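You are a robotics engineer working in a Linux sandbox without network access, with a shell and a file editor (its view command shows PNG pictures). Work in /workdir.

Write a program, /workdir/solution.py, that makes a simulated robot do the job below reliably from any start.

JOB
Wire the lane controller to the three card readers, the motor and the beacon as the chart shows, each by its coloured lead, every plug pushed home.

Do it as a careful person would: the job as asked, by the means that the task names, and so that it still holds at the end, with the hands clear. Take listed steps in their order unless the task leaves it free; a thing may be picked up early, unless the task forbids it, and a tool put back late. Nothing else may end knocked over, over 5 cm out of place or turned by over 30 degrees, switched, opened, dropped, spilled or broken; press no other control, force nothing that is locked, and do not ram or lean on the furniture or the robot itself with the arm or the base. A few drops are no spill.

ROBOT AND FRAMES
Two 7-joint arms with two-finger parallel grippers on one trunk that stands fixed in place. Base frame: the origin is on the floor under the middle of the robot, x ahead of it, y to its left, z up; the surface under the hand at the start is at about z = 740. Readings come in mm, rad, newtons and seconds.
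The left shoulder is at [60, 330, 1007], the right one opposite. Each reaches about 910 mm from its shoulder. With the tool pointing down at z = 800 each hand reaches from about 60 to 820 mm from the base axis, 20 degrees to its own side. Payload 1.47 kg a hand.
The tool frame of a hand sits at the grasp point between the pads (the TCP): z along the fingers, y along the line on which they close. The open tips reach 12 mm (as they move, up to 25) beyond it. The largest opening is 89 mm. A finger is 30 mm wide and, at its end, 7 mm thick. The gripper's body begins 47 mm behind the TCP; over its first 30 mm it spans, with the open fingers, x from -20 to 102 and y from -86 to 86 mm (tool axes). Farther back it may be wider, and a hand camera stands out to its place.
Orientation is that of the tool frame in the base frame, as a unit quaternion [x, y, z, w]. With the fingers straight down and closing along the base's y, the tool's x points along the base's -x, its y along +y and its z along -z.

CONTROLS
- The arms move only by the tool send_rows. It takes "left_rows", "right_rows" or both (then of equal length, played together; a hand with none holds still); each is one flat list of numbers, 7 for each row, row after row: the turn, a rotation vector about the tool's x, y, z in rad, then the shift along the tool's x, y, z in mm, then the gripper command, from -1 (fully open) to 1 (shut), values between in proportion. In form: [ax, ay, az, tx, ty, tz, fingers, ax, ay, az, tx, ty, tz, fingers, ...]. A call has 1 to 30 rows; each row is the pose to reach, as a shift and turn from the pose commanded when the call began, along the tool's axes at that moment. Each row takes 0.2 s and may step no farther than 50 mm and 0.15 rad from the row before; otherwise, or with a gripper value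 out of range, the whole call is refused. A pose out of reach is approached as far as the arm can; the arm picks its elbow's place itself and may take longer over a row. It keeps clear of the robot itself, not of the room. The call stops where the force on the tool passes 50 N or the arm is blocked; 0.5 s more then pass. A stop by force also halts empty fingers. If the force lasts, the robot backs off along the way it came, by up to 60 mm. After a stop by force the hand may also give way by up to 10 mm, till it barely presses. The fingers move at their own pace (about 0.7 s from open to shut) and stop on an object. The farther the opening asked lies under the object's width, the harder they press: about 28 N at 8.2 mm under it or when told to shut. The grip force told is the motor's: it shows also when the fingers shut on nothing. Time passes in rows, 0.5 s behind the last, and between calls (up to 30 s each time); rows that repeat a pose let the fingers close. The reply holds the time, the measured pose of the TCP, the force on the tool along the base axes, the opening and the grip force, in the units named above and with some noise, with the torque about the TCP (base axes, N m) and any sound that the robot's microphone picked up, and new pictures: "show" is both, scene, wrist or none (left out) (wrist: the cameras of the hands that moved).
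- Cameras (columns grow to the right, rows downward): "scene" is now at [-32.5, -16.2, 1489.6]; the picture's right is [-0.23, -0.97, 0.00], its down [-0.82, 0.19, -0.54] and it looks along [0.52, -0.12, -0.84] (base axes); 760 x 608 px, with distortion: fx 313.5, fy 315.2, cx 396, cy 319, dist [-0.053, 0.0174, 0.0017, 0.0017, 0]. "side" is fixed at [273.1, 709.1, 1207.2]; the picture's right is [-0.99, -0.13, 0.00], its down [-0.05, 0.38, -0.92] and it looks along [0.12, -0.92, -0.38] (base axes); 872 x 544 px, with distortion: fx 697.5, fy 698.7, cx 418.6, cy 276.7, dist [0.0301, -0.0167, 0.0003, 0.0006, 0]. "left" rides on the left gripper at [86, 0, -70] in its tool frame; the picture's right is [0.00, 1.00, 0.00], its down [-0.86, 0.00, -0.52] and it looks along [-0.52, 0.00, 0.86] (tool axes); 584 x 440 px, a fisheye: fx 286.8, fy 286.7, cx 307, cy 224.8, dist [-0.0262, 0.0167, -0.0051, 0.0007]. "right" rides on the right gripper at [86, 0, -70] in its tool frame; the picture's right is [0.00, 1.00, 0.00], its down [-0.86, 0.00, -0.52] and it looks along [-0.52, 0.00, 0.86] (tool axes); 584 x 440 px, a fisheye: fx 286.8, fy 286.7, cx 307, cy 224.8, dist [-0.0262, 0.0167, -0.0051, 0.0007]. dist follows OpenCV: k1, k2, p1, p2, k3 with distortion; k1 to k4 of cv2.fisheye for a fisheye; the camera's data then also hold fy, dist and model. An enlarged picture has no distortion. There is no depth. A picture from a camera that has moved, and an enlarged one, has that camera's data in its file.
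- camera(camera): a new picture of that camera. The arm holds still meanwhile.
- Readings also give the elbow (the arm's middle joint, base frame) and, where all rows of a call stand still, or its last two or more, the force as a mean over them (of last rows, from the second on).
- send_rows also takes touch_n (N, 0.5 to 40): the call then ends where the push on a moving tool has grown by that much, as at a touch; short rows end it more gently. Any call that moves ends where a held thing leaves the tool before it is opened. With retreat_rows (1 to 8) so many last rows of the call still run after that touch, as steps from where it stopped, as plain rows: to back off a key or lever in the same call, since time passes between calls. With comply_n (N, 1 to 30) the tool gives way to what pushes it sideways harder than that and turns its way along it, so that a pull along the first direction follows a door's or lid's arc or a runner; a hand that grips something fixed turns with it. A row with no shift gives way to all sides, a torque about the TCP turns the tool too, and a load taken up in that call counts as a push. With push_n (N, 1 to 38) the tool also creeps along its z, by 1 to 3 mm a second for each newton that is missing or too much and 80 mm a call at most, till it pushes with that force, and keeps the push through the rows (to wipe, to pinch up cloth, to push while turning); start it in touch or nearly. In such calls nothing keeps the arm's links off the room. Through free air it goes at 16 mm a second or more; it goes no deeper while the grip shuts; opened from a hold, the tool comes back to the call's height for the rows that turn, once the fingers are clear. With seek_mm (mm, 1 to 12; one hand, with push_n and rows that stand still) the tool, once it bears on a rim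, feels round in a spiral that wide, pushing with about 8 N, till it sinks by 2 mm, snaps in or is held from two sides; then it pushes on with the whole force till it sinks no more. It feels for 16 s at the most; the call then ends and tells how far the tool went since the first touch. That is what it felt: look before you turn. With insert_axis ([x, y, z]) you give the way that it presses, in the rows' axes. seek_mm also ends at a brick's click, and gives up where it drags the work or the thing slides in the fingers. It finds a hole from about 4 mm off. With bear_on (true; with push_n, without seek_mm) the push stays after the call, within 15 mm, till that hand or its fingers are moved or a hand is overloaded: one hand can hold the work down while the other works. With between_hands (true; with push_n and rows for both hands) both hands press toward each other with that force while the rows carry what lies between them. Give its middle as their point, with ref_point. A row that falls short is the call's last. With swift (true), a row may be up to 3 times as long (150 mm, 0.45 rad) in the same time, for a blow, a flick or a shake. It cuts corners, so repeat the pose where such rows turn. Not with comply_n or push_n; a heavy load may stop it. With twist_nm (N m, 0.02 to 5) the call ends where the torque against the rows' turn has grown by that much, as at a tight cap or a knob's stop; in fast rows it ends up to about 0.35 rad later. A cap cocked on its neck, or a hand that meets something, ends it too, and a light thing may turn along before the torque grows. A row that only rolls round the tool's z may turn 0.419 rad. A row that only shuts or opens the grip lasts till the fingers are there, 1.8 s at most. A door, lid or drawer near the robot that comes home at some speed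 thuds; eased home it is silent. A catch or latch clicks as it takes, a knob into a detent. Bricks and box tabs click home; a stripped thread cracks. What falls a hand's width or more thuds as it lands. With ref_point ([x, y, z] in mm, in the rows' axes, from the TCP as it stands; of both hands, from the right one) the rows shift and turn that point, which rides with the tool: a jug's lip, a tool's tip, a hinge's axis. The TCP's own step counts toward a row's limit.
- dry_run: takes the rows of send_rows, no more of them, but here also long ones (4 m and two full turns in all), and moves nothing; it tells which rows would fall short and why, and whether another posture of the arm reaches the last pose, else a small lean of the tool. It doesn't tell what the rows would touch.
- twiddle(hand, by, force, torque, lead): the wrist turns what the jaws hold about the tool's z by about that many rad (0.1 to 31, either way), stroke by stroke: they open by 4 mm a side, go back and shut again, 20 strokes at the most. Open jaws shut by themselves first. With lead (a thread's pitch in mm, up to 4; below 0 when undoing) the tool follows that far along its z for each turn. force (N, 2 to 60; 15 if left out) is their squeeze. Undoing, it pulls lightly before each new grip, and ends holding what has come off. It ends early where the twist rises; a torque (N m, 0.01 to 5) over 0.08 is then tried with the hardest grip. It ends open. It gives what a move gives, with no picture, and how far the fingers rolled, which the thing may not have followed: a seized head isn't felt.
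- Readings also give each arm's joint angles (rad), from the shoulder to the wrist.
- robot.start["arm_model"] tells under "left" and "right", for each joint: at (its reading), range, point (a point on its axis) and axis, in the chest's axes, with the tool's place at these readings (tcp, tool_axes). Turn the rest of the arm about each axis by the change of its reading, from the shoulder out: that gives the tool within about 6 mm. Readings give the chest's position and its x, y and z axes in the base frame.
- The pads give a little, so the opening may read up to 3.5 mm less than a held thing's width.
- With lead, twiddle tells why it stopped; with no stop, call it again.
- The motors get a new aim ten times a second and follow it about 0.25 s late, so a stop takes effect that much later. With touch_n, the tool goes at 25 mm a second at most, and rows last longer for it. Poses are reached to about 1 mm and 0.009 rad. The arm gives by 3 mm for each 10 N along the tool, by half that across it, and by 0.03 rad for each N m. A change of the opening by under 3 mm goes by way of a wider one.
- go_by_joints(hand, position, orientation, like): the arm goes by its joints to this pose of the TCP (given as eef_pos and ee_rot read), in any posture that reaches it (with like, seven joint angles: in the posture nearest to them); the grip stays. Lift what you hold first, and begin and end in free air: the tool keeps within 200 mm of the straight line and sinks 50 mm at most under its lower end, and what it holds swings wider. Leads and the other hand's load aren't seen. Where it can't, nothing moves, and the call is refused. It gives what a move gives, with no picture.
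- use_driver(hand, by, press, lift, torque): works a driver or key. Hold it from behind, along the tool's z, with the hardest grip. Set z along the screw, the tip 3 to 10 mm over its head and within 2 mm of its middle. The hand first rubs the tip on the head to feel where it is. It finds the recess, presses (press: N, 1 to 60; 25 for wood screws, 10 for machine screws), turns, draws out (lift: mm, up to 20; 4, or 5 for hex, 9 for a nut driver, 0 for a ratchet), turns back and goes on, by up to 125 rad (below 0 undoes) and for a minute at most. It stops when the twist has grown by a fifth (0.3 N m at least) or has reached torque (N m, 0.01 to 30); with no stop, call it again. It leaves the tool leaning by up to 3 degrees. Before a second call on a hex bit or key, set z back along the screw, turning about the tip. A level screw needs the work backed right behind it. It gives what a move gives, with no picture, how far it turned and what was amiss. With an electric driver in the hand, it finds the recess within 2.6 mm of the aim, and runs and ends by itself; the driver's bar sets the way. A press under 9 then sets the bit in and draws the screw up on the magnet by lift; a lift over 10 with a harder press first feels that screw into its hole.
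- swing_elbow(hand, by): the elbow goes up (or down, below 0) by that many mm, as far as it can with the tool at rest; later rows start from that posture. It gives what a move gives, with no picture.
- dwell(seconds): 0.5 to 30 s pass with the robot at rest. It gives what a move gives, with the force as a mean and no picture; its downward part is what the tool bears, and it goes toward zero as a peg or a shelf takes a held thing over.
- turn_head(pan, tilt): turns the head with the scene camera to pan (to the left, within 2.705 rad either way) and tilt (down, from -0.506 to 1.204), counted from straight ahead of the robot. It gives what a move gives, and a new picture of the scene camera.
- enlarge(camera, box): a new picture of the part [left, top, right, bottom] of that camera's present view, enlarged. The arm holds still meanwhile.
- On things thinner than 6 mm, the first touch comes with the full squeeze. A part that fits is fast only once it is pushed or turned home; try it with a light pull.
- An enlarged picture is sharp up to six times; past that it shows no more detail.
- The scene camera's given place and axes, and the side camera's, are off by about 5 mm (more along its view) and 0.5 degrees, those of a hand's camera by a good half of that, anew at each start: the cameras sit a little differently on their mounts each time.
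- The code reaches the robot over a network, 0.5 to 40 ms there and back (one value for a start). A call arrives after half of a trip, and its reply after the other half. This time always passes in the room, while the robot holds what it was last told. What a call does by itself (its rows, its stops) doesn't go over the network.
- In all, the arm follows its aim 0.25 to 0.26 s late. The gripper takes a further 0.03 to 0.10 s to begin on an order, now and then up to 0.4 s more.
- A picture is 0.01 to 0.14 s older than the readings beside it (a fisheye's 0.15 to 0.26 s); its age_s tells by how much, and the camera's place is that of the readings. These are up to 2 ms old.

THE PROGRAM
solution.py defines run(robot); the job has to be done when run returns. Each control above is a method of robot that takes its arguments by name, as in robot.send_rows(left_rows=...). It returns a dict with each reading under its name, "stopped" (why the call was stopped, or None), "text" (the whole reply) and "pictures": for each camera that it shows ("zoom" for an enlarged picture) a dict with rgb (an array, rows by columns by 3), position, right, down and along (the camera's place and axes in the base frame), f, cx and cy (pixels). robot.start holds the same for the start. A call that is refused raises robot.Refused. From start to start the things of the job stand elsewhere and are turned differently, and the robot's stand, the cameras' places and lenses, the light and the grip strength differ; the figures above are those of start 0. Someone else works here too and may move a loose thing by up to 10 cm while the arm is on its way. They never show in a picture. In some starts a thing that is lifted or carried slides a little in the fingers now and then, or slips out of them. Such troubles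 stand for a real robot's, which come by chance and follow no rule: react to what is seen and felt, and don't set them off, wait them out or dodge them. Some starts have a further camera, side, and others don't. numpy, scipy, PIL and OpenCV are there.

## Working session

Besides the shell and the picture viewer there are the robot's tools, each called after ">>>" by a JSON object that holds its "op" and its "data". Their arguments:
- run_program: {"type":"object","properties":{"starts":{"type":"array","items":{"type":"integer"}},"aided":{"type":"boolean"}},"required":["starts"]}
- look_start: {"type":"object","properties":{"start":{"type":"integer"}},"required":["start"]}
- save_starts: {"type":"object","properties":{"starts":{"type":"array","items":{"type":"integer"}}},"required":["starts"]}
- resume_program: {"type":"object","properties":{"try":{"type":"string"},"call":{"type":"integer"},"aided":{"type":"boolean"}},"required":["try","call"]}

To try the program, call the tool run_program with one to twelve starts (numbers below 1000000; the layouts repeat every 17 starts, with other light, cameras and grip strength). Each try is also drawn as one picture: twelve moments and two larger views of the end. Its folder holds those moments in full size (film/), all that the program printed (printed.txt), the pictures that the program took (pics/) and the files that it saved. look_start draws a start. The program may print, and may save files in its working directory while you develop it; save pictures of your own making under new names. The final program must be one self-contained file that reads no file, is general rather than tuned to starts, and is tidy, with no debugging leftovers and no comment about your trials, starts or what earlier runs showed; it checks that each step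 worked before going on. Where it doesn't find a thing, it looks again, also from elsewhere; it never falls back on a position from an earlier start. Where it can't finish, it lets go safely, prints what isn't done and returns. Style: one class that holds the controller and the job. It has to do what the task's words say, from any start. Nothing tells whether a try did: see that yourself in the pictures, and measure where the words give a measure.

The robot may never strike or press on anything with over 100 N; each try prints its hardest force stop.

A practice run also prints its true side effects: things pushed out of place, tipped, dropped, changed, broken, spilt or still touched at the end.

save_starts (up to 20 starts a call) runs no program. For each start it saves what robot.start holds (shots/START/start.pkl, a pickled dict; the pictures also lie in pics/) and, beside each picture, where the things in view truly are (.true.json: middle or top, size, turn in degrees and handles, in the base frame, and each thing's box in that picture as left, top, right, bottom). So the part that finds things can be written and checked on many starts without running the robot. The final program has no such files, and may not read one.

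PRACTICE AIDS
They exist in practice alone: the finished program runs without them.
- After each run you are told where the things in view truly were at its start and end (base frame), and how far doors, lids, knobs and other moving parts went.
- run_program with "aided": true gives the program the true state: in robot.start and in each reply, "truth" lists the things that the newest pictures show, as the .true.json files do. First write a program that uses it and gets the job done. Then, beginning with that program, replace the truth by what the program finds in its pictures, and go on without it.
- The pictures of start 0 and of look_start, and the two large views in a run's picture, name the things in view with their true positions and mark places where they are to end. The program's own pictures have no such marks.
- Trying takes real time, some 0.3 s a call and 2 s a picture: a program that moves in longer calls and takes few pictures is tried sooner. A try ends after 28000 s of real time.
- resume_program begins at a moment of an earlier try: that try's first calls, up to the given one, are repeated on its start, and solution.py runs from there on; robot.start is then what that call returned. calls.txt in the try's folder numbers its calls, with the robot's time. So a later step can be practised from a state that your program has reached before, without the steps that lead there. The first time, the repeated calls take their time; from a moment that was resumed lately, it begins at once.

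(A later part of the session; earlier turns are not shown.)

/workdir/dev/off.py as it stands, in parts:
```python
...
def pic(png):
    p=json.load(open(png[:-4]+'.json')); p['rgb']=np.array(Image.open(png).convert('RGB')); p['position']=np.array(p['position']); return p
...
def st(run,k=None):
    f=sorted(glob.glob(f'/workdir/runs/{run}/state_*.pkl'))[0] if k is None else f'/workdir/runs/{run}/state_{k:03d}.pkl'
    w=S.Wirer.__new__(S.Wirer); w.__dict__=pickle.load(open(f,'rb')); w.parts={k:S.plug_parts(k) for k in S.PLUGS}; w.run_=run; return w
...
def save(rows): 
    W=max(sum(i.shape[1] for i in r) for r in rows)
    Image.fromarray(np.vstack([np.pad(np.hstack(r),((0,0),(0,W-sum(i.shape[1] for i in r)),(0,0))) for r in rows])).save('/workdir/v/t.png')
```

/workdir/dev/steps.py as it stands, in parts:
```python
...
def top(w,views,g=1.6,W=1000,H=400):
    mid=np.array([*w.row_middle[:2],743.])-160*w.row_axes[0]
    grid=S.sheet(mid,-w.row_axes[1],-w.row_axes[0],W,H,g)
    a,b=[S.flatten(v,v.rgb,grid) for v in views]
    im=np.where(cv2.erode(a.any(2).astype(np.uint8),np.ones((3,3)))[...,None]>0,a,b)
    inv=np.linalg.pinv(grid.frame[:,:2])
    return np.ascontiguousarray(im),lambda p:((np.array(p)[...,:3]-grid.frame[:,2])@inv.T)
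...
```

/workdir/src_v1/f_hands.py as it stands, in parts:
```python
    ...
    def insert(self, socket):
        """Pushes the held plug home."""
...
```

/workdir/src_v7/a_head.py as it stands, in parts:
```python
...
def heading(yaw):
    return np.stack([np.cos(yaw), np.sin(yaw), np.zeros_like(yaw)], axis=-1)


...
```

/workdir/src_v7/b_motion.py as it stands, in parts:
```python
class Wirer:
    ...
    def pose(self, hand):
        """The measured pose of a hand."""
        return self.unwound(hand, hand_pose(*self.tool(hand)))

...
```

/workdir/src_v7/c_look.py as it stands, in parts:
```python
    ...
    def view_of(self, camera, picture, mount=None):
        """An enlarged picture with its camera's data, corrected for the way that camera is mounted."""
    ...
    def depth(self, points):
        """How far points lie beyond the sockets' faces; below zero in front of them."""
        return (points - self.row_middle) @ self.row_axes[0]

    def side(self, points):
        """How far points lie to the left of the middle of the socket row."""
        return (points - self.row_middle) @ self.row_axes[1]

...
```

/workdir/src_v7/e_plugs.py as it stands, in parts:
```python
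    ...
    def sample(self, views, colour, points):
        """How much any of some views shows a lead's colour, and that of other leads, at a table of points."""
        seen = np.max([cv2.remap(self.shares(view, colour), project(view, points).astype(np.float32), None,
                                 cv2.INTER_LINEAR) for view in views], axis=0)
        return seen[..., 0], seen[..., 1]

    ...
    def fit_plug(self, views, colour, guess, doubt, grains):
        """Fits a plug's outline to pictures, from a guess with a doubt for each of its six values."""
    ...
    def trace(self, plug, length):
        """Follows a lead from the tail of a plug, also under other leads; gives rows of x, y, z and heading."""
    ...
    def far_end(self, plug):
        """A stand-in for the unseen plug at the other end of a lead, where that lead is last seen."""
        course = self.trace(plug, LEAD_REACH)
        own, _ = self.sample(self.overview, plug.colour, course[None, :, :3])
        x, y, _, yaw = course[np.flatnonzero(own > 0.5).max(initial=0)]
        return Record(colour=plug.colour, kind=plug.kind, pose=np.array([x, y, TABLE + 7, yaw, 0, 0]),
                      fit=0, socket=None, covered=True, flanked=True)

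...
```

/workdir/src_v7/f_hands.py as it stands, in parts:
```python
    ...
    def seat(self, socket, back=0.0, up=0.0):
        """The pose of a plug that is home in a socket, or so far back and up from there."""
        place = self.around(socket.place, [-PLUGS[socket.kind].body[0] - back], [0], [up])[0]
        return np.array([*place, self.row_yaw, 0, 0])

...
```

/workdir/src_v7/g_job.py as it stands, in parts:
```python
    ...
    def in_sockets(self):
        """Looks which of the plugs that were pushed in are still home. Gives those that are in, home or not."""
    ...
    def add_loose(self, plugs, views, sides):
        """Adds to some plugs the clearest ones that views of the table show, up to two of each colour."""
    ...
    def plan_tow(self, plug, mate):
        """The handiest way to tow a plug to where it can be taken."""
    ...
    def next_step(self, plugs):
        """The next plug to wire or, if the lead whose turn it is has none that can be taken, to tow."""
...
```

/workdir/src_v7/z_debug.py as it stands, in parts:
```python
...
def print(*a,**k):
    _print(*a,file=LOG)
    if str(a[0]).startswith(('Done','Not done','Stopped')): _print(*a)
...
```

View /workdir/v/t.png

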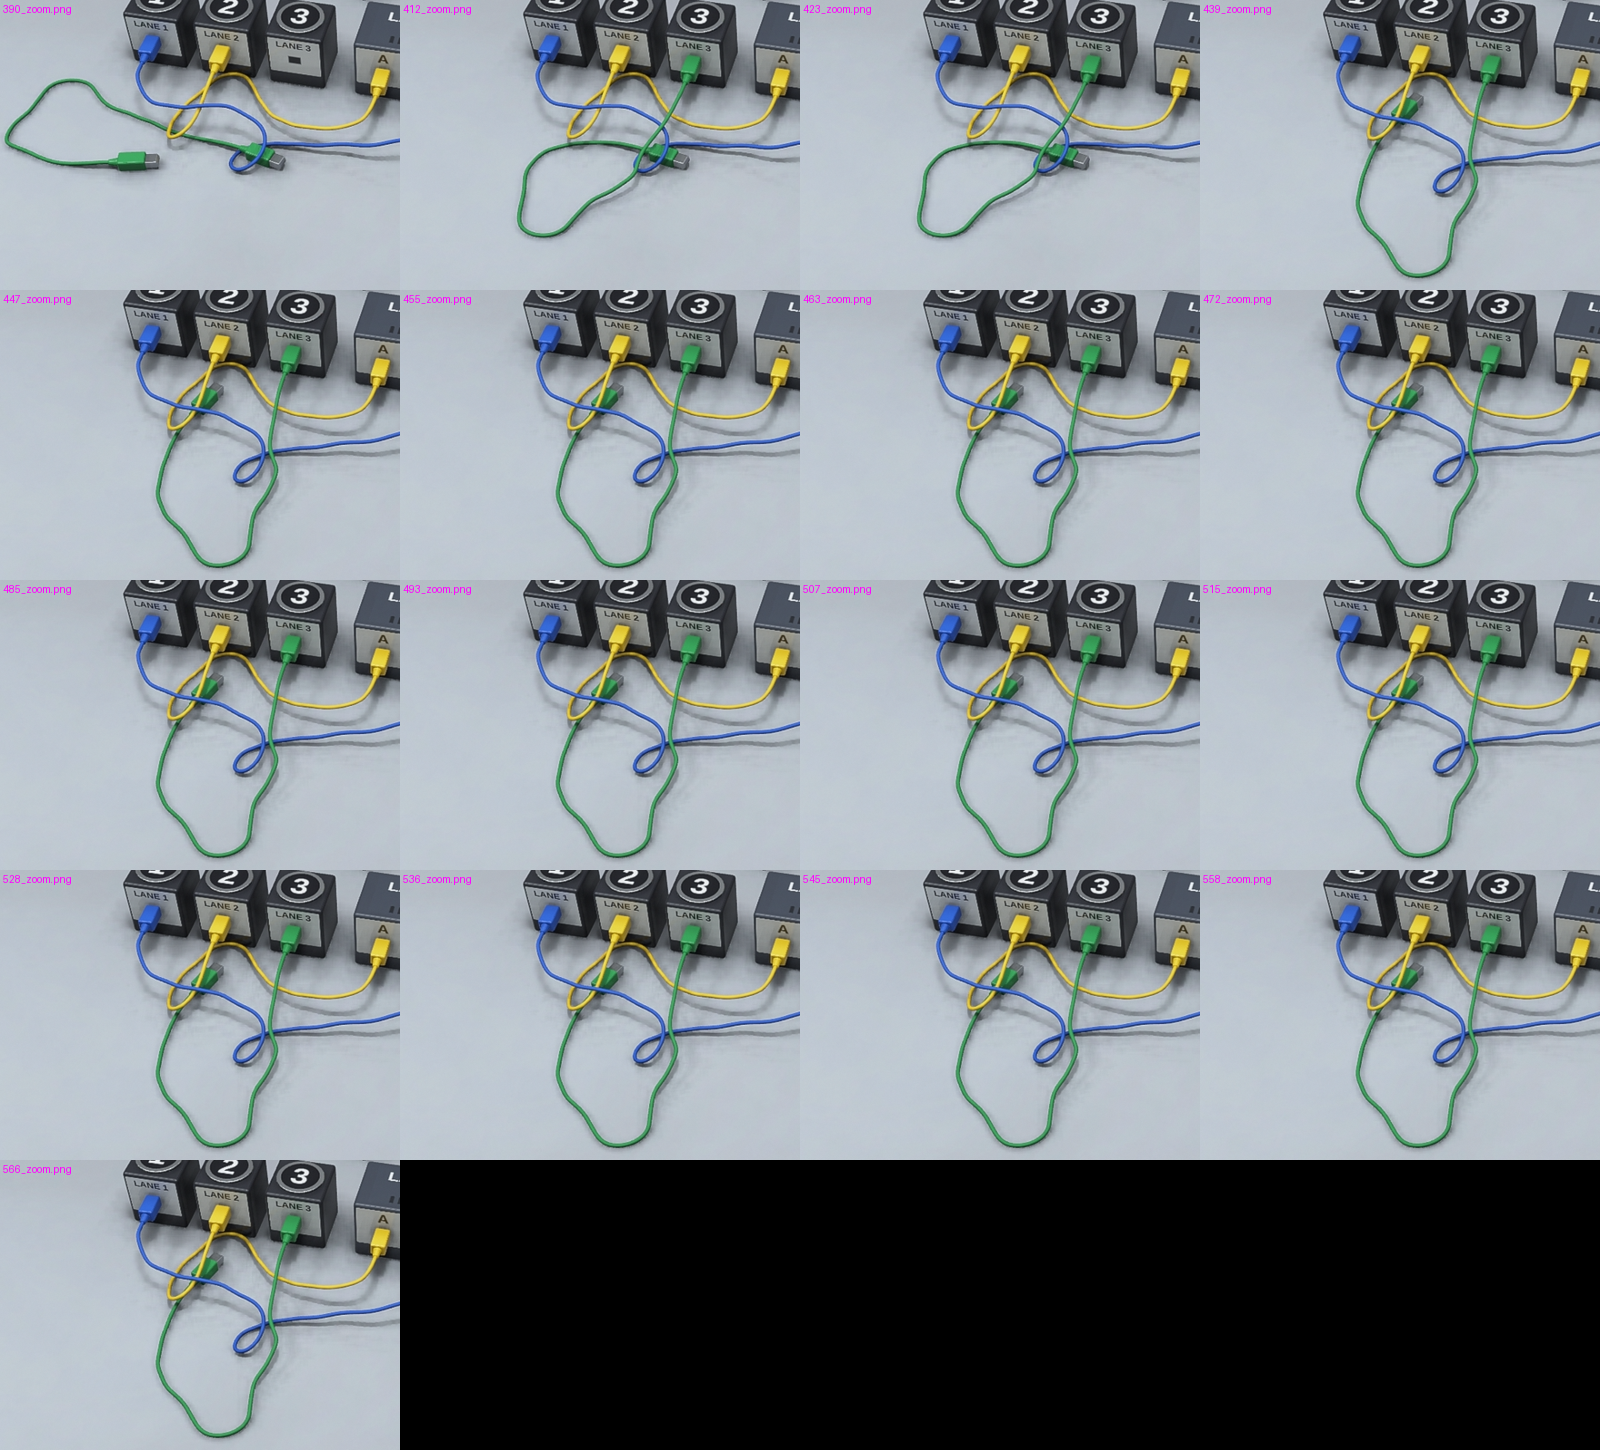

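```bash
cd /workdir && cat src/z_debug.py dev/resume.sh dev/lg.sh dev/steps.py; ls dev; ./build.sh z_debug
```

```text
import pickle, time
np.set_printoptions(precision=1,suppress=True,linewidth=220)
LOG=open('log.txt','w',buffering=1)
_print=print
def print(*a,**k):
    _print(*a,file=LOG)
    if str(a[0]).startswith(('Done','Not done','Stopped')): _print(*a)
def _p(x): return str(np.round(np.array(x,float)*[1,1,1,57.3,57.3,57.3][:len(x)],1))
def _pl(x): return '%s %s fit %.2f%s%s%s'%(x.colour,_p(x.pose),getattr(x,'fit',0),' COV'*int(x.covered),' fl'*int(x.flanked),' IN' if x.socket else '')
def _t(w): return '#%d t%.0f'%(w.n,w.reading['time'])
def _true(w,tag):
    r=w.reading
    if w.held and 'truth' in r:
        g=w.held_pose(); T=[t for t in r['truth'] if t['name']==w.held.colour+' plug']
        if T:
            t=min(T,key=lambda t:np.linalg.norm(t['centre']-g[:3])); print('      TRUE',tag,(t['centre']-g[:3])@plug_axes(g)-[1.5*(w.held.colour not in('red','orange')),0,0],t.get('tilt'))
def _wrap(name,before=None,after=None):
    f=getattr(Wirer,name)
    def g(w,*a,**k):
        if before: before(w,*a,**k)
        r=f(w,*a,**k)
        if after: after(w,r,*a,**k)
        return r
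    setattr(Wirer,name,g)
def _survey(w,plugs):
    print(_t(w),'survey wired',''.join(str(int(s.wired)) for s in w.sockets))
    for p in plugs:
        if not(p.socket and p.socket.wired): print('      .',_pl(p))
    d=dict(w.__dict__); d['robot']=None; d.pop('prepare',0); d['overview']=[]; d['setbacks']=[Record(**{**vars(s),'action':None}) for s in w.setbacks]
    keep=[s.sightings for s in w.sockets]
    for s in w.sockets: s.sightings=[]
    d['reading']={k:v for k,v in w.reading.items() if k!='pictures'}
    d['lenses']={k:{**v,'rgb':v['rgb'][...,:0]} for k,v in w.lenses.items()}
    d['plugs']=plugs; d['zooms']=w.zoom_ids
    pickle.dump(d,open('state_%03d.pkl'%w.n,'wb'))
    w.clock=time.process_time()
def _step(w,s,plugs):
    if s is None: return
    if s.socket: print(_t(w),'WIRE',_pl(s.plug),'->',[id(x) for x in w.sockets].index(id(s.socket)),s.hand,s.lean)
    else: print(_t(w),'TOW',_pl(s.plug),s.hand,'at',_p(s.place),'grip',_p(s.pinch.grip),'to',_p(s.landing),'crowd',s.pinch.crowding,'cost %.0f'%s.cost,'cpu %.1f'%(time.process_time()-w.clock))
def _fit(w,r,views,colour,guess,doubt,*a):
    if doubt is HELD: print('   held',_p([*((r.pose[:3]-guess[:3])@plug_axes(guess)),*(r.pose[3:]-guess[3:])]),'fit %.2f'%r.fit); _true(w,'carried')
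    if doubt is PROPPED: print('   propped fit',_pl(r))
_wrap('survey',after=_survey); _wrap('next_step',after=_step); _wrap('fit_plug',after=_fit)
_wrap('inspect',after=lambda w,r,*a:print('  ',_t(w),'inspected',_pl(r)))
_wrap('lower',after=lambda w,r,h,g:print('  ',_t(w),'lowered miss',_p(w.pose(h)-w.unwound(h,g)),w.reading[h+'_force']))
_wrap('set_fingers',after=lambda w,r,h,o:o<20 and print('  ',_t(w),'took',r,'asked',o,w.reading[h+'_finger_force']))
_push=Wirer.push
def push(w,s):
    held=w.held
    try: _push(w,s)
    finally:
        keep,w.held=w.held,held
        print('  ',_t(w),'pushed',_p(w.held_pose()-w.seat(s)),s.pushed,s.home); w.held=keep
Wirer.push=push; Wirer.snaps=0
_wrap('look',after=lambda w,r,c,p:setattr(w,'zoom_ids',getattr(w,'zoom_ids',[])+[(w.n,c)]))
_call=Wirer.call
def call(w,control,**a):
    w.n+=1
    try: r=_call(w,control,**a)
    except Exception as e:
        print('   #%d'%w.n,control,'REFUSED',e); raise
    extra=[l for l in r['text'].split('\n') if l and not l.startswith(('left_','right_','chest','head','time'))]
    with open('moves.txt','a') as f:
        for h in HANDS:
            if h+'_rows' in a or a.get('hand')==h:
                _print('#%d t%.1f'%(w.n,r['time']),control,h,len(a.get(h+'_rows',[]))//7,_p(w.pose(h)),r[h+'_joint angles'],'w',r[h+'_width'],r[h+'_finger_force'],'F',r[h+'_force'],extra,file=f)
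    heard=[l for l in extra if l.startswith('heard') or 'out of reach' in l or 'leant' in l]
    if (r['stopped'] or heard) and not (heard==['heard: snap'] and 'seek_mm' in a): print('   !#%d'%w.n,control,(r['stopped'] or '')[:150],heard,[(r[h+'_force'],r[h+'_width']) for h in HANDS if h+'_rows' in a],[l for l in extra if 'first touch' in l])
    elif 'seek_mm' in a: print('   snap',str(r['stopped'])[:18],[l[-18:] for l in extra if 'first touch' in l])
    return r
def _goal(w,hand,*goals,**a):
    with open('moves.txt','a') as f: _print('   goal',*(_p(g) for g in goals),file=f)
_wrap('move',before=_goal)
Wirer.call=call; Wirer.n=0; Wirer.clock=0
def run(robot):
    w=Wirer(robot)
    w.work()
    L=open('log.txt').read()
    _print('steps',L.count(' WIRE ')+L.count(' TOW '),'tows',L.count(' TOW '),'setbacks',L.count('Setback'),'leant',L.count('leant'),'refused',L.count('REFUSED'))
#!/bin/bash
# dev/resume.sh RUN STATE : debug build that goes on from a saved state
cd /workdir; ./build.sh z_debug
python3 - "$1" "$2" <<'PY'
import sys,base64,zlib
b=base64.b64encode(zlib.compress(open('runs/%s/state_%03d.pkl'%(sys.argv[1],int(sys.argv[2])),'rb').read()))
open('solution.py','a').write('''
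def run(robot):
    import base64,zlib
    w=Wirer.__new__(Wirer); w.__dict__=pickle.loads(zlib.decompress(base64.b64decode(%r)))
    w.robot=robot; w.reading={**w.reading,**robot.start}; w.prepare=lambda:None; w.n=0; w.zoom_ids=[]; del w.zooms
    w.work()
    L=open('log.txt').read()
    _print('steps',L.count(' WIRE ')+L.count(' TOW '),'tows',L.count(' TOW '),'setbacks',L.count('Setback'))
'''%b)
PY
#!/bin/bash
# compact log
grep -v '^      \. \|propped fit\|^   held \|TRUE carried\|^   snap\| pushed \| survey ' runs/$1/log.txt | sed -E 's/ +/ /g; s/\[ /[/g; s/([0-9]{2})\.[0-9]*/\1/g; s/ 0\. 0\. \]/]/; s/: the force on the tool changed by as much as was asked.*as th/ touch/; s/t[0-9]+ //' | cut -c1-170
"""python3 dev/steps.py RUN [first last] : top views of each survey with the step taken"""
import sys; sys.path.insert(0,'dev')
from off import *
import re
def load(run):
    calls=[l.split() for l in open(f'runs/{run}/calls.txt') if l[0].isdigit()]
    pics=sorted(glob.glob(f'runs/{run}/pics/*_zoom.png'))
    out=[]
    for f in sorted(glob.glob(f'runs/{run}/state_*.pkl')):
        k=int(f[-7:-4]); w=st(run,k)
        sc=[i for i,(n,c) in enumerate(w.zooms) if c=='scene'][-2:]
        out.append((k,w,[pics[i] for i in sc]))
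    return out
def zoom(run,n):
    w=st(run,int(sorted(glob.glob(f'runs/{run}/state_*.pkl'))[-1][-7:-4]))
    pics=sorted(glob.glob(f'runs/{run}/pics/*_zoom.png'))
    return [(c,pics[i]) for i,(m,c) in enumerate(w.zooms) if m==n][0]
def top(w,views,g=1.6,W=1000,H=400):
    mid=np.array([*w.row_middle[:2],743.])-160*w.row_axes[0]
    grid=S.sheet(mid,-w.row_axes[1],-w.row_axes[0],W,H,g)
    a,b=[S.flatten(v,v.rgb,grid) for v in views]
    im=np.where(cv2.erode(a.any(2).astype(np.uint8),np.ones((3,3)))[...,None]>0,a,b)
    inv=np.linalg.pinv(grid.frame[:,:2])
    return np.ascontiguousarray(im),lambda p:((np.array(p)[...,:3]-grid.frame[:,2])@inv.T)
def vec(s): return np.array([float(x) for x in s.split()])*[1,1,1,1/57.3,1/57.3,1/57.3][:len(s.split())]
def fingers(im,px,g,c):
    for sg in (1,-1):
        P=g[:3]+np.array([[x,sg*y,24.5] for x,y in ((-15,12),(15,12),(15,19),(-15,19))])@S.tool_axes(g).T
        cv2.polylines(im,[np.round(px(P)).astype(np.int32)],True,c,1,cv2.LINE_AA)
if __name__=='__main__':
    run=sys.argv[1]; L=open(f'runs/{run}/log.txt').read().split('\n'); ims=[]
    all_=load(run)
    idx=[int(x) for x in sys.argv[2].split(',')] if len(sys.argv)>2 and ',' in sys.argv[2] else range(int(sys.argv[2]),int(sys.argv[3])) if len(sys.argv)>3 else range(len(all_))
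    for i in idx:
        if i>=len(all_): break
        k,w,pp=all_[i]; views=[w.view_of('scene',pic(p)) for p in pp]
        im,px=top(w,views); I=lambda p:tuple(np.round(px(p)).astype(int))
        for p in w.plugs:
            if not p.socket: cv2.line(im,I(p.pose),I(p.pose[:3]+30*S.heading(p.pose[3])),(0,0,0),1,cv2.LINE_AA)
        for l in L:
            if l.startswith(f'#{k} ') and (' TOW ' in l or ' WIRE ' in l):
                V=[vec(s) for s in re.findall(r'\[([^\]]*)\]',l)]
                cv2.circle(im,I(V[0]),13,(255,0,255),1,cv2.LINE_AA)
                if ' TOW ' in l:
                    fingers(im,px,V[2],(255,0,255)); fingers(im,px,V[3],(0,255,255)); cv2.arrowedLine(im,I(V[2]),I(V[3]),(0,255,255),1,cv2.LINE_AA)
        cv2.putText(im,f'{i} #{k}',(5,240),0,0.6,(255,0,255),1); ims.append(im)
    save([ims[i:i+3] for i in range(0,len(ims),3)])
base.py
cam.py
ends.py
exp.sh
k1.py
k2.py
kin.py
lg.sh
lib0.py
links.py
log.sh
off.py
outs.py
patch.py
resume.sh
s1.py
seq.py
sheet.py
solution_044.py
steps.py
t_dir.py
t_fill.py
t_flip.py
t_held.py
t_match.py
t_miss.py
t_pin.py
t_pinch.py
t_plan.py
t_plugs.py
t_px.py
t_repush.py
t_sight.py
t_sight2.py
t_sock.py
t_top.py
t_tows.py
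t_trace.py
t_views.py
t_wired.py
```

>>> {"op": "run_program", "data": {"starts": [1183]}}

```text
start 1183: the program ran to its end; ended at 874 s after 459 calls; force stops 0; side effects: none; picture: runs/046_start1183/film.png
truly, at the start (base frame, mm): yellow lead middle [650.0, 192.0, 743.0]; yellow plug middle [632.0, 54.0, 747.0], turned -179.0 degrees; yellow plug middle [672.0, 54.0, 747.0], turned -179.0 degrees; green lead middle [478.0, 383.0, 745.0]; green plug middle [427.0, 254.0, 747.0], turned 171.0 degrees; green plug middle [465.0, 245.0, 747.0], turned 164.0 degrees; blue lead middle [493.0, 339.0, 753.0]; blue plug middle [514.0, 185.0, 748.0], turned -120.0 degrees; blue plug middle [555.0, 198.0, 748.0], turned -114.0 degrees; red lead middle [372.0, -70.0, 736.0]; red plug middle [430.0, 54.0, 747.0], turned -34.0 degrees; red plug middle [463.0, 31.0, 747.0], turned -34.0 degrees; orange lead middle [642.0, -183.0, 743.0]; orange plug middle [577.0, -66.0, 747.0], turned 28.0 degrees; orange plug middle [612.0, -47.0, 747.0], turned 28.0 degrees
truly, at the end (base frame, mm): yellow lead middle [655.0, 309.0, 760.0]; yellow plug middle [702.0, 350.0, 780.0], turned -89.0 degrees; yellow plug middle [702.0, 173.0, 780.0], turned -91.0 degrees; green lead middle [622.0, 148.0, 767.0]; green plug middle [702.0, 270.0, 780.0], turned -89.0 degrees; green plug middle [702.0, 126.0, 780.0], turned -91.0 degrees; blue lead middle [660.0, 208.0, 789.0]; blue plug middle [702.0, 80.0, 780.0], turned 90.0 degrees; blue plug middle [702.0, 430.0, 780.0], turned 90.0 degrees; red lead middle [588.0, -108.0, 762.0]; red plug middle [701.0, 34.0, 780.0], turned -89.0 degrees; red plug middle [701.0, -250.0, 781.0], turned -90.0 degrees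; orange lead middle [570.0, -64.0, 757.0]; orange plug middle [701.0, -12.0, 781.0], turned -90.0 degrees; orange plug middle [701.0, -130.0, 780.0], turned -90.0 degrees
Done: every plug is home.
steps 23 tows 5 setbacks 7 leant 0 refused 0
```

```bash
cd /workdir && cat dev/off.py; cat > dev/t_replay.py <<'E'
"""python3 dev/t_replay.py CALRUN RUN n1 n2 ...: survey and plan from the scene zooms n, n+1 of RUN"""
import sys; sys.path.insert(0,'dev')
from off import *
cal,run=sys.argv[1:3]
k=int(sorted(glob.glob(f'runs/{cal}/state_*.pkl'))[-1][-7:-4])
w=st(cal,k); w.setbacks=[]
for n in map(int,sys.argv[3:]):
    w.overview=[w.view_of('scene',pic(f'runs/{run}/pics/{m:03d}_zoom.png')) for m in (n,n+1)]
    for s in w.sockets: s.pushed=True
    for col,ss in w.wiring.items():
        for s in ss:
            v=w.overview[int(w.side(s.place)<0)]
            p=w.fit_plug([v],col,w.seat(s,3),S.LYING,(1.5,0.9))
            print(col,round(s.place[1]),'out %.2f'%(-w.depth(p.pose[:3])-14),'fit %.2f'%p.fit,'home %.2f'%s.home,end=' | ') if col in('yellow','green') else 0
    print()
    plugs=w.in_sockets(); w.add_loose(plugs,w.overview,(230,-230))
    found=[p.colour for p in plugs]
    plugs+=[w.far_end(p) for p in plugs if found.count(p.colour)==1]
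    for p in plugs:
        if not (p.socket and p.socket.wired): print(n,p.colour,np.round(p.pose,1),'%.2f'%p.fit,p.covered,bool(p.socket))
    s=w.next_step(plugs)
    print('  ->',s and (s.action.__name__,s.plug.colour,s.place.round(1),s.cost))
E
python3 dev/t_replay.py 046_start1183 045_start1183 390 412 423 439 447 566
```

```text
import sys,json,pickle,glob,numpy as np,cv2
sys.path.insert(0,'/workdir')
from PIL import Image
import solution as S
np.set_printoptions(precision=2,suppress=True,linewidth=200)
def pic(png):
    p=json.load(open(png[:-4]+'.json')); p['rgb']=np.array(Image.open(png).convert('RGB')); p['position']=np.array(p['position']); return p
class Fake:
    def __init__(s,n): s.start=pickle.load(open(f'/workdir/shots/{n if n<37 else n%17}/start.pkl','rb'))
def wirer(n=0): return S.Wirer(Fake(n))
def state(run):
    w=S.Wirer.__new__(S.Wirer); w.__dict__=pickle.load(open(run+'/state.pkl','rb')); return w
def truth(n):
    T=json.load(open(f'/workdir/shots/{n%17}/pics/000_scene.true.json'))['things']
    o=[]
    for t in T:
        if 'plug' in t['name']:
            y=np.radians(t['yaw']+90); o.append((t['name'].split()[0],np.array(t['centre'])-1.5*S.heading(y),y))
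    return o
def st(run,k=None):
    f=sorted(glob.glob(f'/workdir/runs/{run}/state_*.pkl'))[0] if k is None else f'/workdir/runs/{run}/state_{k:03d}.pkl'
    w=S.Wirer.__new__(S.Wirer); w.__dict__=pickle.load(open(f,'rb')); w.parts={k:S.plug_parts(k) for k in S.PLUGS}; w.run_=run; return w
def vw(w,cam,k): return w.view_of(cam,pic(f'/workdir/runs/{w.run_}/pics/{k:03d}_zoom.png'))
def overlay(w,v,kind,pose,size=420,span=34,mask=None):
    c=S.project(v,pose[:3]); r=span*v.f/((pose[:3]-v.place)@v.axes[:,2]); s=size/2/r
    M=np.array([[s,0,size/2-s*c[0]],[0,s,size/2-s*c[1]]])
    src=v.rgb if mask is None else np.dstack([(S.colours(v.rgb)[mask]*200).astype(np.uint8)]*3)
    im=cv2.warpAffine(src,M,(size,size),flags=cv2.INTER_CUBIC)
    for part in w.parts[kind]:
        P=S.project(v,pose[:3]+part@S.plug_axes(pose).T)@M[:,:2].T+M[:,2]
        cv2.polylines(im,[cv2.convexHull((P*16).astype(np.int32))],True,(255,0,255),1,cv2.LINE_AA,4)
    return im
def save(rows): 
    W=max(sum(i.shape[1] for i in r) for r in rows)
    Image.fromarray(np.vstack([np.pad(np.hstack(r),((0,0),(0,W-sum(i.shape[1] for i in r)),(0,0))) for r in rows])).save('/workdir/v/t.png')
yellow 172 out -0.68 fit 0.84 home -0.95 | yellow 350 out 0.32 fit 0.82 home -0.31 | green 126 out 2.47 fit 0.00 home -0.57 | green 270 out 2.55 fit 0.00 home -0.44 | 
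390 green [566.8 403.6 747.    5.    0.    0. ] 0.91 False False
390 green [602.2 278.1 747.    4.5   0.    0. ] 0.90 True False
  -> ('wire', 'green', array([566.8, 403.6, 747. ,   5. ,   0. ,   0. ]), np.float64(28.85981752921))
yellow 172 out -0.60 fit 0.84 home -0.95 | yellow 350 out 0.28 fit 0.82 home -0.31 | green 126 out 2.47 fit 0.00 home -0.57 | green 270 out -0.29 fit 0.91 home -0.44 | 
412 green [602.5 274.7 747.    4.6   0.    0. ] 0.84 True False
  -> ('wire', 'green', array([602.5, 274.7, 747. ,   4.6,   0. ,   0. ]), np.float64(-8.013756145402496))
yellow 172 out -0.72 fit 0.84 home -0.95 | yellow 350 out 0.26 fit 0.82 home -0.31 | green 126 out 2.46 fit 0.00 home -0.57 | green 270 out -0.44 fit 0.91 home -0.44 | 
423 green [602.5 274.7 747.    4.6   0.    0. ] 0.83 True False
  -> ('wire', 'green', array([602.5, 274.7, 747. ,   4.6,   0. ,   0. ]), np.float64(-8.012874283255178))
yellow 172 out -0.61 fit 0.84 home -0.95 | yellow 350 out 1.84 fit 0.77 home -0.31 | green 126 out 2.47 fit 0.00 home -0.57 | green 270 out -0.21 fit 0.91 home -0.44 | 
439 yellow [698.5 350.  779.8  -0.    0.    0. ] 0.77 False True
439 green [651.9 350.  747.    3.7   0.    0. ] 0.75 True False
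  -> ('wire', 'yellow', array([698.5, 350. , 779.8,  -0. ,   0. ,   0. ]), np.float64(-13.000072755820177))
yellow 172 out -0.63 fit 0.84 home -0.95 | yellow 350 out 1.85 fit 0.77 home -0.31 | green 126 out 2.47 fit 0.00 home -0.57 | green 270 out -0.19 fit 0.91 home -0.44 | 
447 yellow [698.4 350.  779.8  -0.    0.    0. ] 0.77 False True
447 green [651.8 350.  747.    3.7   0.    0. ] 0.75 True False
  -> ('wire', 'yellow', array([698.4, 350. , 779.8,  -0. ,   0. ,   0. ]), np.float64(-13.000073042233243))
yellow 172 out -0.52 fit 0.84 home -0.95 | yellow 350 out 1.55 fit 0.77 home -0.31 | green 126 out 2.50 fit 0.00 home -0.57 | green 270 out -0.20 fit 0.91 home -0.44 | 
566 yellow [698.8 350.  779.8  -0.    0.    0. ] 0.77 False True
566 green [651.8 350.1 747.    3.7   0.    0. ] 0.75 True False
  -> ('wire', 'yellow', array([698.8, 350. , 779.8,  -0. ,   0. ,   0. ]), np.float64(-13.000067886499735))
```

```bash
cd /workdir && cat > dev/t_rev.py <<'E'
import sys; sys.path.insert(0,'dev')
from off import *
from steps import top
cal,run='046_start1183','045_start1183'
w=st(cal,int(sorted(glob.glob(f'runs/{cal}/state_*.pkl'))[-1][-7:-4])); w.setbacks=[]
rows=[]
for n in (439,566):
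    w.overview=[w.view_of('scene',pic(f'runs/{run}/pics/{m:03d}_zoom.png')) for m in (n,n+1)]
    for s in w.sockets: s.pushed=True
    plugs=w.in_sockets(); w.add_loose(plugs,w.overview,(230,-230))
    mate,p=[p for p in plugs if p.colour=='green']
    rev=S.Record(**{**vars(p),'pose':p.pose+[0,0,0,np.pi,0,0]})
    row=[]
    for q in (p,rev,w.far_end(mate)):
        im,px=top(w,w.overview,0.6,1000,400); c=w.trace(q,300)
        own=w.sample(w.overview,'green',c[None,:,:3])[0][0]
        t=w.plan_tow(q,mate)
        print(n,q.pose,'shown %.2f'%own.mean(),t and (t.place,t.landing,t.cost))
        for x in c: cv2.circle(im,tuple(np.round(px(x)).astype(int)),2,(255,0,255),-1)
        cv2.arrowedLine(im,tuple(np.round(px(q.pose)).astype(int)),tuple(np.round(px(q.pose[:3]+30*S.heading(q.pose[3]))).astype(int)),(0,0,0),1)
        if t: cv2.arrowedLine(im,tuple(np.round(px(t.pinch.grip)).astype(int)),tuple(np.round(px(t.landing)).astype(int)),(0,255,255),2)
        row.append(im[:600,200:750])
    rows.append(row)
save(rows)
E
rm -f v/t.png; python3 dev/t_rev.py; grep -c "WIRE.* IN " runs/0[234]*/log.txt | grep -v ':0'
```

```text
439 [651.86 350.04 747.     3.69   0.     0.  ] shown 0.00 None
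439 [651.86 350.04 747.     6.84   0.     0.  ] shown 0.76 (array([552.55, 253.31, 743.  ,   9.42]), array([458.52, 103.6 , 769.26,  -2.97,   0.35,   0.  ]), np.float64(419.1682636892391))
439 [603.07 369.07 747.    -0.14   0.     0.  ] shown 0.99 (array([555.98, 367.16, 743.  ,   3.24]), array([515.94, 365.87, 768.63,   0.1 ,   0.26,   0.  ]), np.float64(57.954058468117694))
566 [651.83 350.06 747.     3.69   0.     0.  ] shown 0.00 None
566 [651.83 350.06 747.     6.83   0.     0.  ] shown 0.75 (array([552.24, 253.51, 743.  ,   9.41]), array([457.59, 103.63, 769.26,  -2.98,   0.35,   0.  ]), np.float64(422.48541536582013))
566 [603.19 369.39 747.    -0.06   0.     0.  ] shown 1.00 (array([555.56, 367.46, 743.  ,   3.16]), array([515.83, 365.74, 768.63,   0.02,   0.26,   0.  ]), np.float64(56.362189684471105))
runs/022_start1006/log.txt:1
runs/023_start1014/log.txt:1
runs/023_start1017/log.txt:1
runs/023_start1019/log.txt:2
runs/023_start1020/log.txt:1
runs/023_start1021/log.txt:1
runs/027_start1030/log.txt:1
runs/027_start1033/log.txt:1
runs/027_start1047/log.txt:1
runs/033_start1029/log.txt:1
runs/033_start1038/log.txt:1
runs/033_start1043/log.txt:1
runs/034_start1081/log.txt:1
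runs/035_start1081/log.txt:1
runs/039_start1111/log.txt:1
runs/040_start1116/log.txt:1
runs/041_start1116/log.txt:1
runs/043_start1119/log.txt:1
runs/043_start1121/log.txt:1
runs/046_start1183/log.txt:2
```

View /workdir/v/t.png

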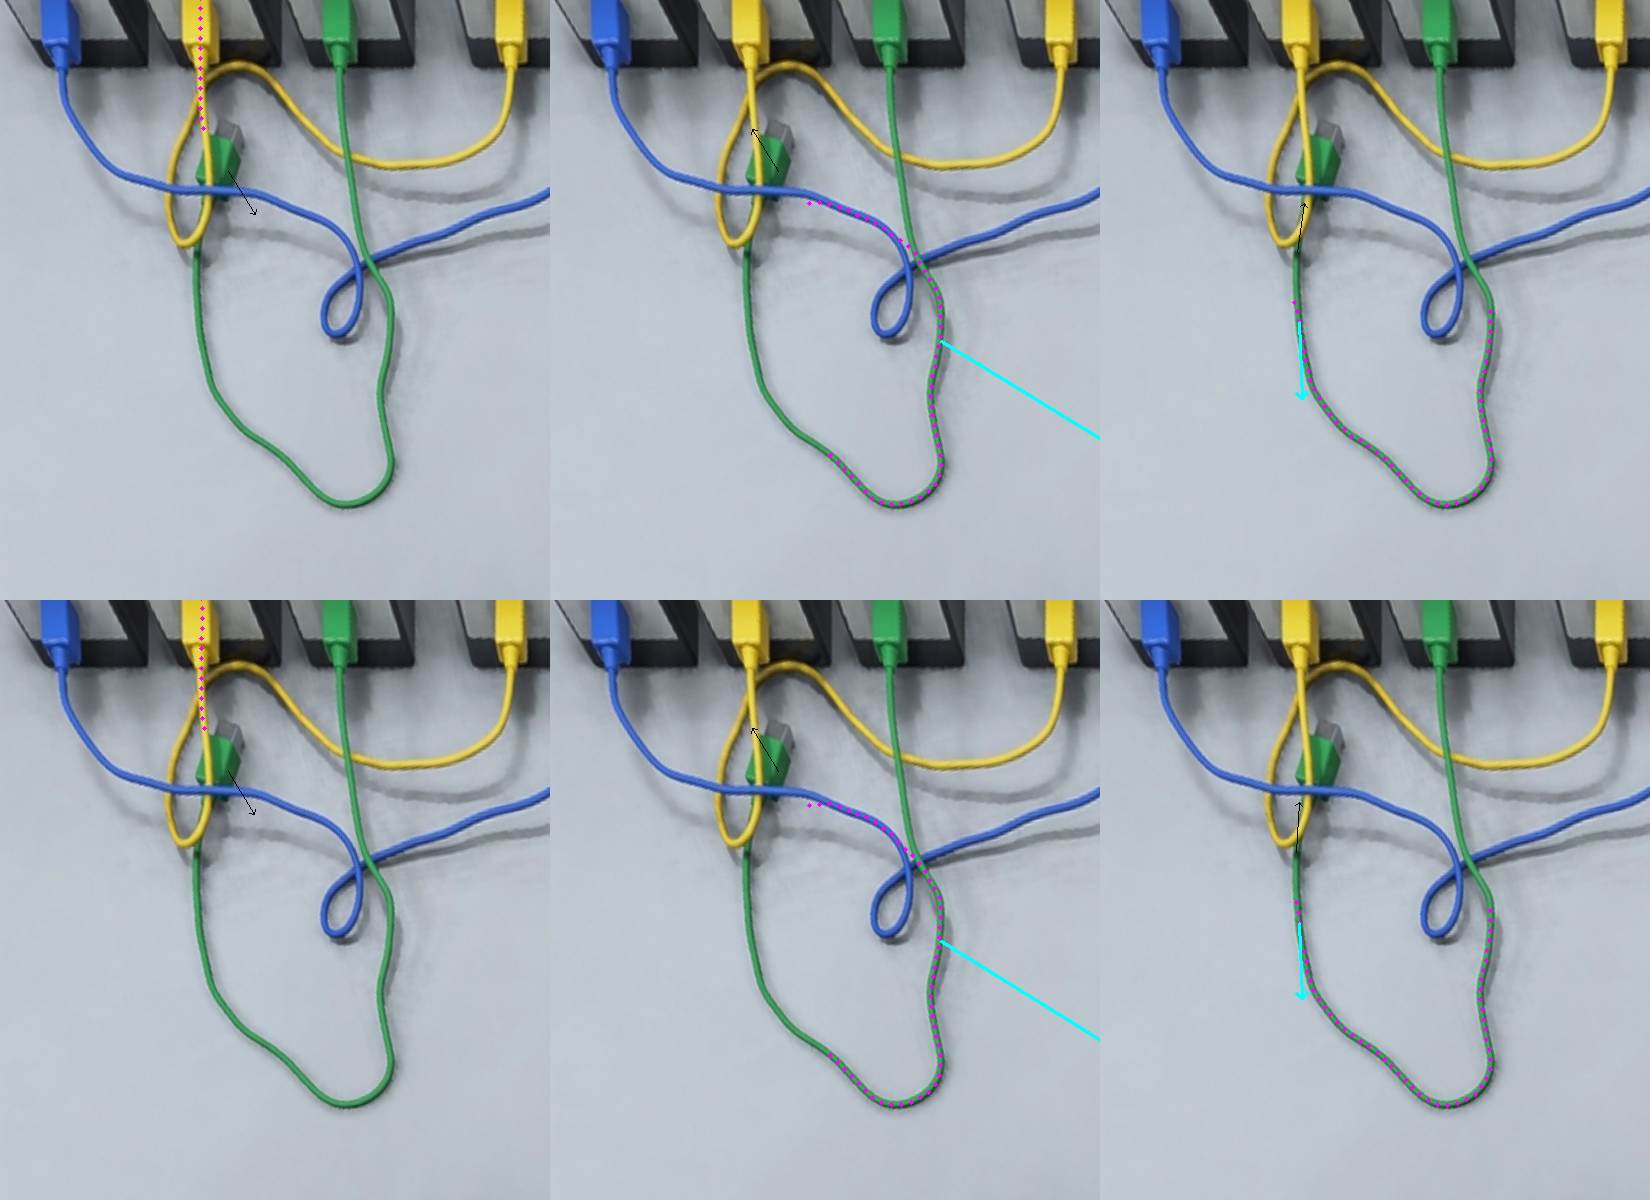

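```bash
cd /workdir && for r in 046_start1183 043_start1119 043_start1121 039_start1111 035_start1081 033_start1043 033_start1038; do echo "== $r"; grep -n -B1 -A9 "WIRE.* IN " runs/$r/log.txt | grep -v "propped" | cut -c1-170 | sed -E 's/ +/ /g' | head -24; done
```

```text
== 046_start1183
244- . blue [698.5 430.1 779.8 -0. 0. 0. ] fit 0.88 IN
245:#427 t800 WIRE blue [698.5 430.1 779.8 -0. 0. 0. ] fit 0.88 IN -> 0 left 0.26
246- #430 t803 inspected blue [699.5 428.3 779.8 4.7 0. 0. ] fit 0.92
247- #433 t808 lowered miss [-0.4 -0.9 -0.4 0.2 -0.1 0.3] [0.4, 0.8, 0.3]
248- #434 t810 took 16.1 asked 0 28.3
249- snap None [' [0.2, -0.2, -0.4]']
250- #437 t830 pushed [ 0.1 -0. 0.1 -0. 0.1 0. ] True None
251-#443 t837 survey wired 1111101111
252- . blue [698.8 80. 779.4 -0. 0. 0. ] fit 0.79 IN
253:#443 t837 WIRE blue [698.8 80. 779.4 -0. 0. 0. ] fit 0.79 IN -> 5 left 0.26
254- #446 t841 inspected blue [700.8 80.4 779.4 -1.6 0. 0. ] fit 0.90
255- #449 t846 lowered miss [ 0.4 0.8 -0.3 0.3 0.1 -0.3] [-0.4, -0.2, 0.2]
256- #450 t848 took 15.6 asked 0 27.9
257- snap None [': [0.1, -1.5, 0.2]']
258- #453 t868 pushed [ 0.5 0.3 0.2 -0.3 0.8 0. ] True None
259-#459 t874 survey wired 1111111111
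260-Done: every plug is home.
== 043_start1119
48- . orange [ 677.9 -337.9 747. 49.8 0. 0. ] fit 0.81 COV fl
49:#87 t143 WIRE orange [ 695.9 -328.7 779.9 0.1 0. 0. ] fit 0.77 IN -> 8 right 0.26
50- #90 t151 inspected orange [ 697.4 -329.3 779.9 2. 0. 0. ] fit 0.80 fl
51- #93 t157 lowered miss [-0.4 0.2 -0. 0.3 0.3 0.2] [-0.4, -0.7, -0.4]
52- #94 t159 took 15.5 asked 15.0 1.0
53- #95 t160 took 14.5 asked 0 27.8
54- snap None ['h: [4.5, 1.0, 1.3]']
55- #98 t180 pushed [-0.7 -0.2 0.9 0.8 4.1 0. ] True None
56-#104 t187 survey wired 0000000010
57- . yellow [628.2 2.3 747. 263.6 0. 0. ] fit 0.93 fl
58- . yellow [588.2 6.7 747. 263.5 0. 0. ] fit 0.93
== 043_start1121
82- . orange [547.5 -17.9 747. 88.3 0. 0. ] fit 0.87
83:#139 t259 WIRE yellow [700.6 72.1 779.8 0.1 0. 0. ] fit 0.86 IN -> 3 left 0.26
84- #142 t266 inspected yellow [700.6 73. 779.8 -2. 0. 0. ] fit 0.88
85- #145 t271 lowered miss [-0.2 -0.5 -0.7 -0.2 0.2 -0.1] [0.2, 0.9, 0.2]
86- #146 t273 took 16.2 asked 0 28.1
87- !#148 send_rows stopped in row 30 (left hand): it sank and bears again, or is held from two sides; the commanded pose is now the measured one [] [([-2.5, -1.0, -0.8
88- #149 t285 pushed [ 0.2 0.2 1.2 -0.6 3. 0. ] True None
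89-#155 t292 survey wired 1101010000
90- . green [434.8 124.9 747. 264.3 0. 0. ] fit 0.90
91- . green [474. 122.5 747. 273.7 0. 0. ] fit 0.90 fl
92- . red [ 476.8 -138.8 747. 118. 0. 0. ] fit 0.90 fl
== 039_start1111
101- . orange [591.8 17.4 747. 71.1 0. 0. ] fit 0.87
102:#151 t285 WIRE yellow [700.8 299.9 779.4 -0. 0. 0. ] fit 0.84 IN -> 1 left 0.26
103- #154 t294 inspected yellow [699.9 301. 779.4 -2.9 0. 0. ] fit 0.91
104- #157 t299 lowered miss [ 0. -0.2 -0.3 0.1 0.3 0.1] [-0.8, -0.5, -0.7]
105- #158 t301 took 16.0 asked 0 28.0
106- snap None [' [0.9, -1.5, -0.2]']
107- #160 t320 pushed [ 0.3 0.3 -0.2 -1.7 0.1 0. ] True None
108-#166 t327 survey wired 0101000000
109- . green [466. 191.6 747. 300.7 0. 0. ] fit 0.91
110- . green [431. 173.5 747. 298.9 0. 0. ] fit 0.91
111- . blue [521.5 128.7 747. 257.8 0. 0. ] fit 0.97 fl
== 035_start1081
14- . green [696.4 125.8 780. 0.1 0. 0. ] fit 0.90 IN
15:#23 t948 WIRE green [696.4 125.8 780. 0.1 0. 0. ] fit 0.90 IN -> 4 left 0.26
16- #26 t954 inspected green [695.9 124.9 780. 0.2 0. 0. ] fit 0.92
17- #29 t959 lowered miss [ 0.2 0.1 -0.2 0.1 -0.1 -0. ] [-0.5, 0.7, 0.4]
18- #30 t961 took 16.0 asked 0 28.7
19- snap stopped in row 30 ['h: [5.0, 0.0, 0.4]']
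20- #32 t971 pushed [ 0.7 -0.3 0.1 -0.1 1.2 0. ] True None
21-#38 t978 survey wired 1111111111
22-Done: every plug is home.
== 033_start1043
192- . orange [591.4 17.2 747. 70.9 0. 0. ] fit 0.87
193:#247 t484 WIRE yellow [700.4 300.2 779.8 0. 0. 0. ] fit 0.81 IN -> 1 left 0.26
194- #250 t493 inspected yellow [701.1 300.4 779.8 -0.3 0. 0. ] fit 0.86
195- #253 t498 lowered miss [ 0.3 -0.2 -0.3 -0.1 0.3 0.3] [-0.7, 0.5, -0.2]
196- #254 t500 took 15.9 asked 0 27.0
197- snap None [' [0.0, -1.5, -0.2]']
198- #256 t519 pushed [ 0.8 0.1 0. -0.7 0.2 0. ]
199-#262 t525 survey wired 0101000000
200- . green [465. 191.9 747. 299. 0. 0. ] fit 0.90
201- . green [429.7 173.2 747. 299.1 0. 0. ] fit 0.89
202- . blue [521.3 128.6 747. 246.1 0. 0. ] fit 0.96
== 033_start1038
81- . red [596.7 -90.1 747. 58. 0. 0. ] fit 0.91
82:#172 t314 WIRE orange [ 700.2 -279.8 780. 0.1 0. 0. ] fit 0.81 IN -> 8 right 0.26
83- #175 t322 inspected orange [ 700.6 -280.2 780. 1.2 0. 0. ] fit 0.89
84- #178 t328 lowered miss [ 0.1 -0. -0.7 -0.1 0. -0. ] [-0.3, -0.4, 0.1]
85- #179 t329 took 14.1 asked 0 28.1
86- snap None [' [0.1, -1.8, -0.1]']
87- #181 t348 pushed [ 0.1 -0.7 -0. 1.4 0.4 0. ]
88-#187 t355 survey wired 0000000111
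89- . yellow [644.3 77.7 747. 267.3 0. 0. ] fit 0.85 fl
90- . yellow [674.1 80.5 747. 270.8 0. 0. ] fit 0.85 fl
91- . green [ 490. -115.1 747. 237.5 0. 0. ] fit 0.92
```

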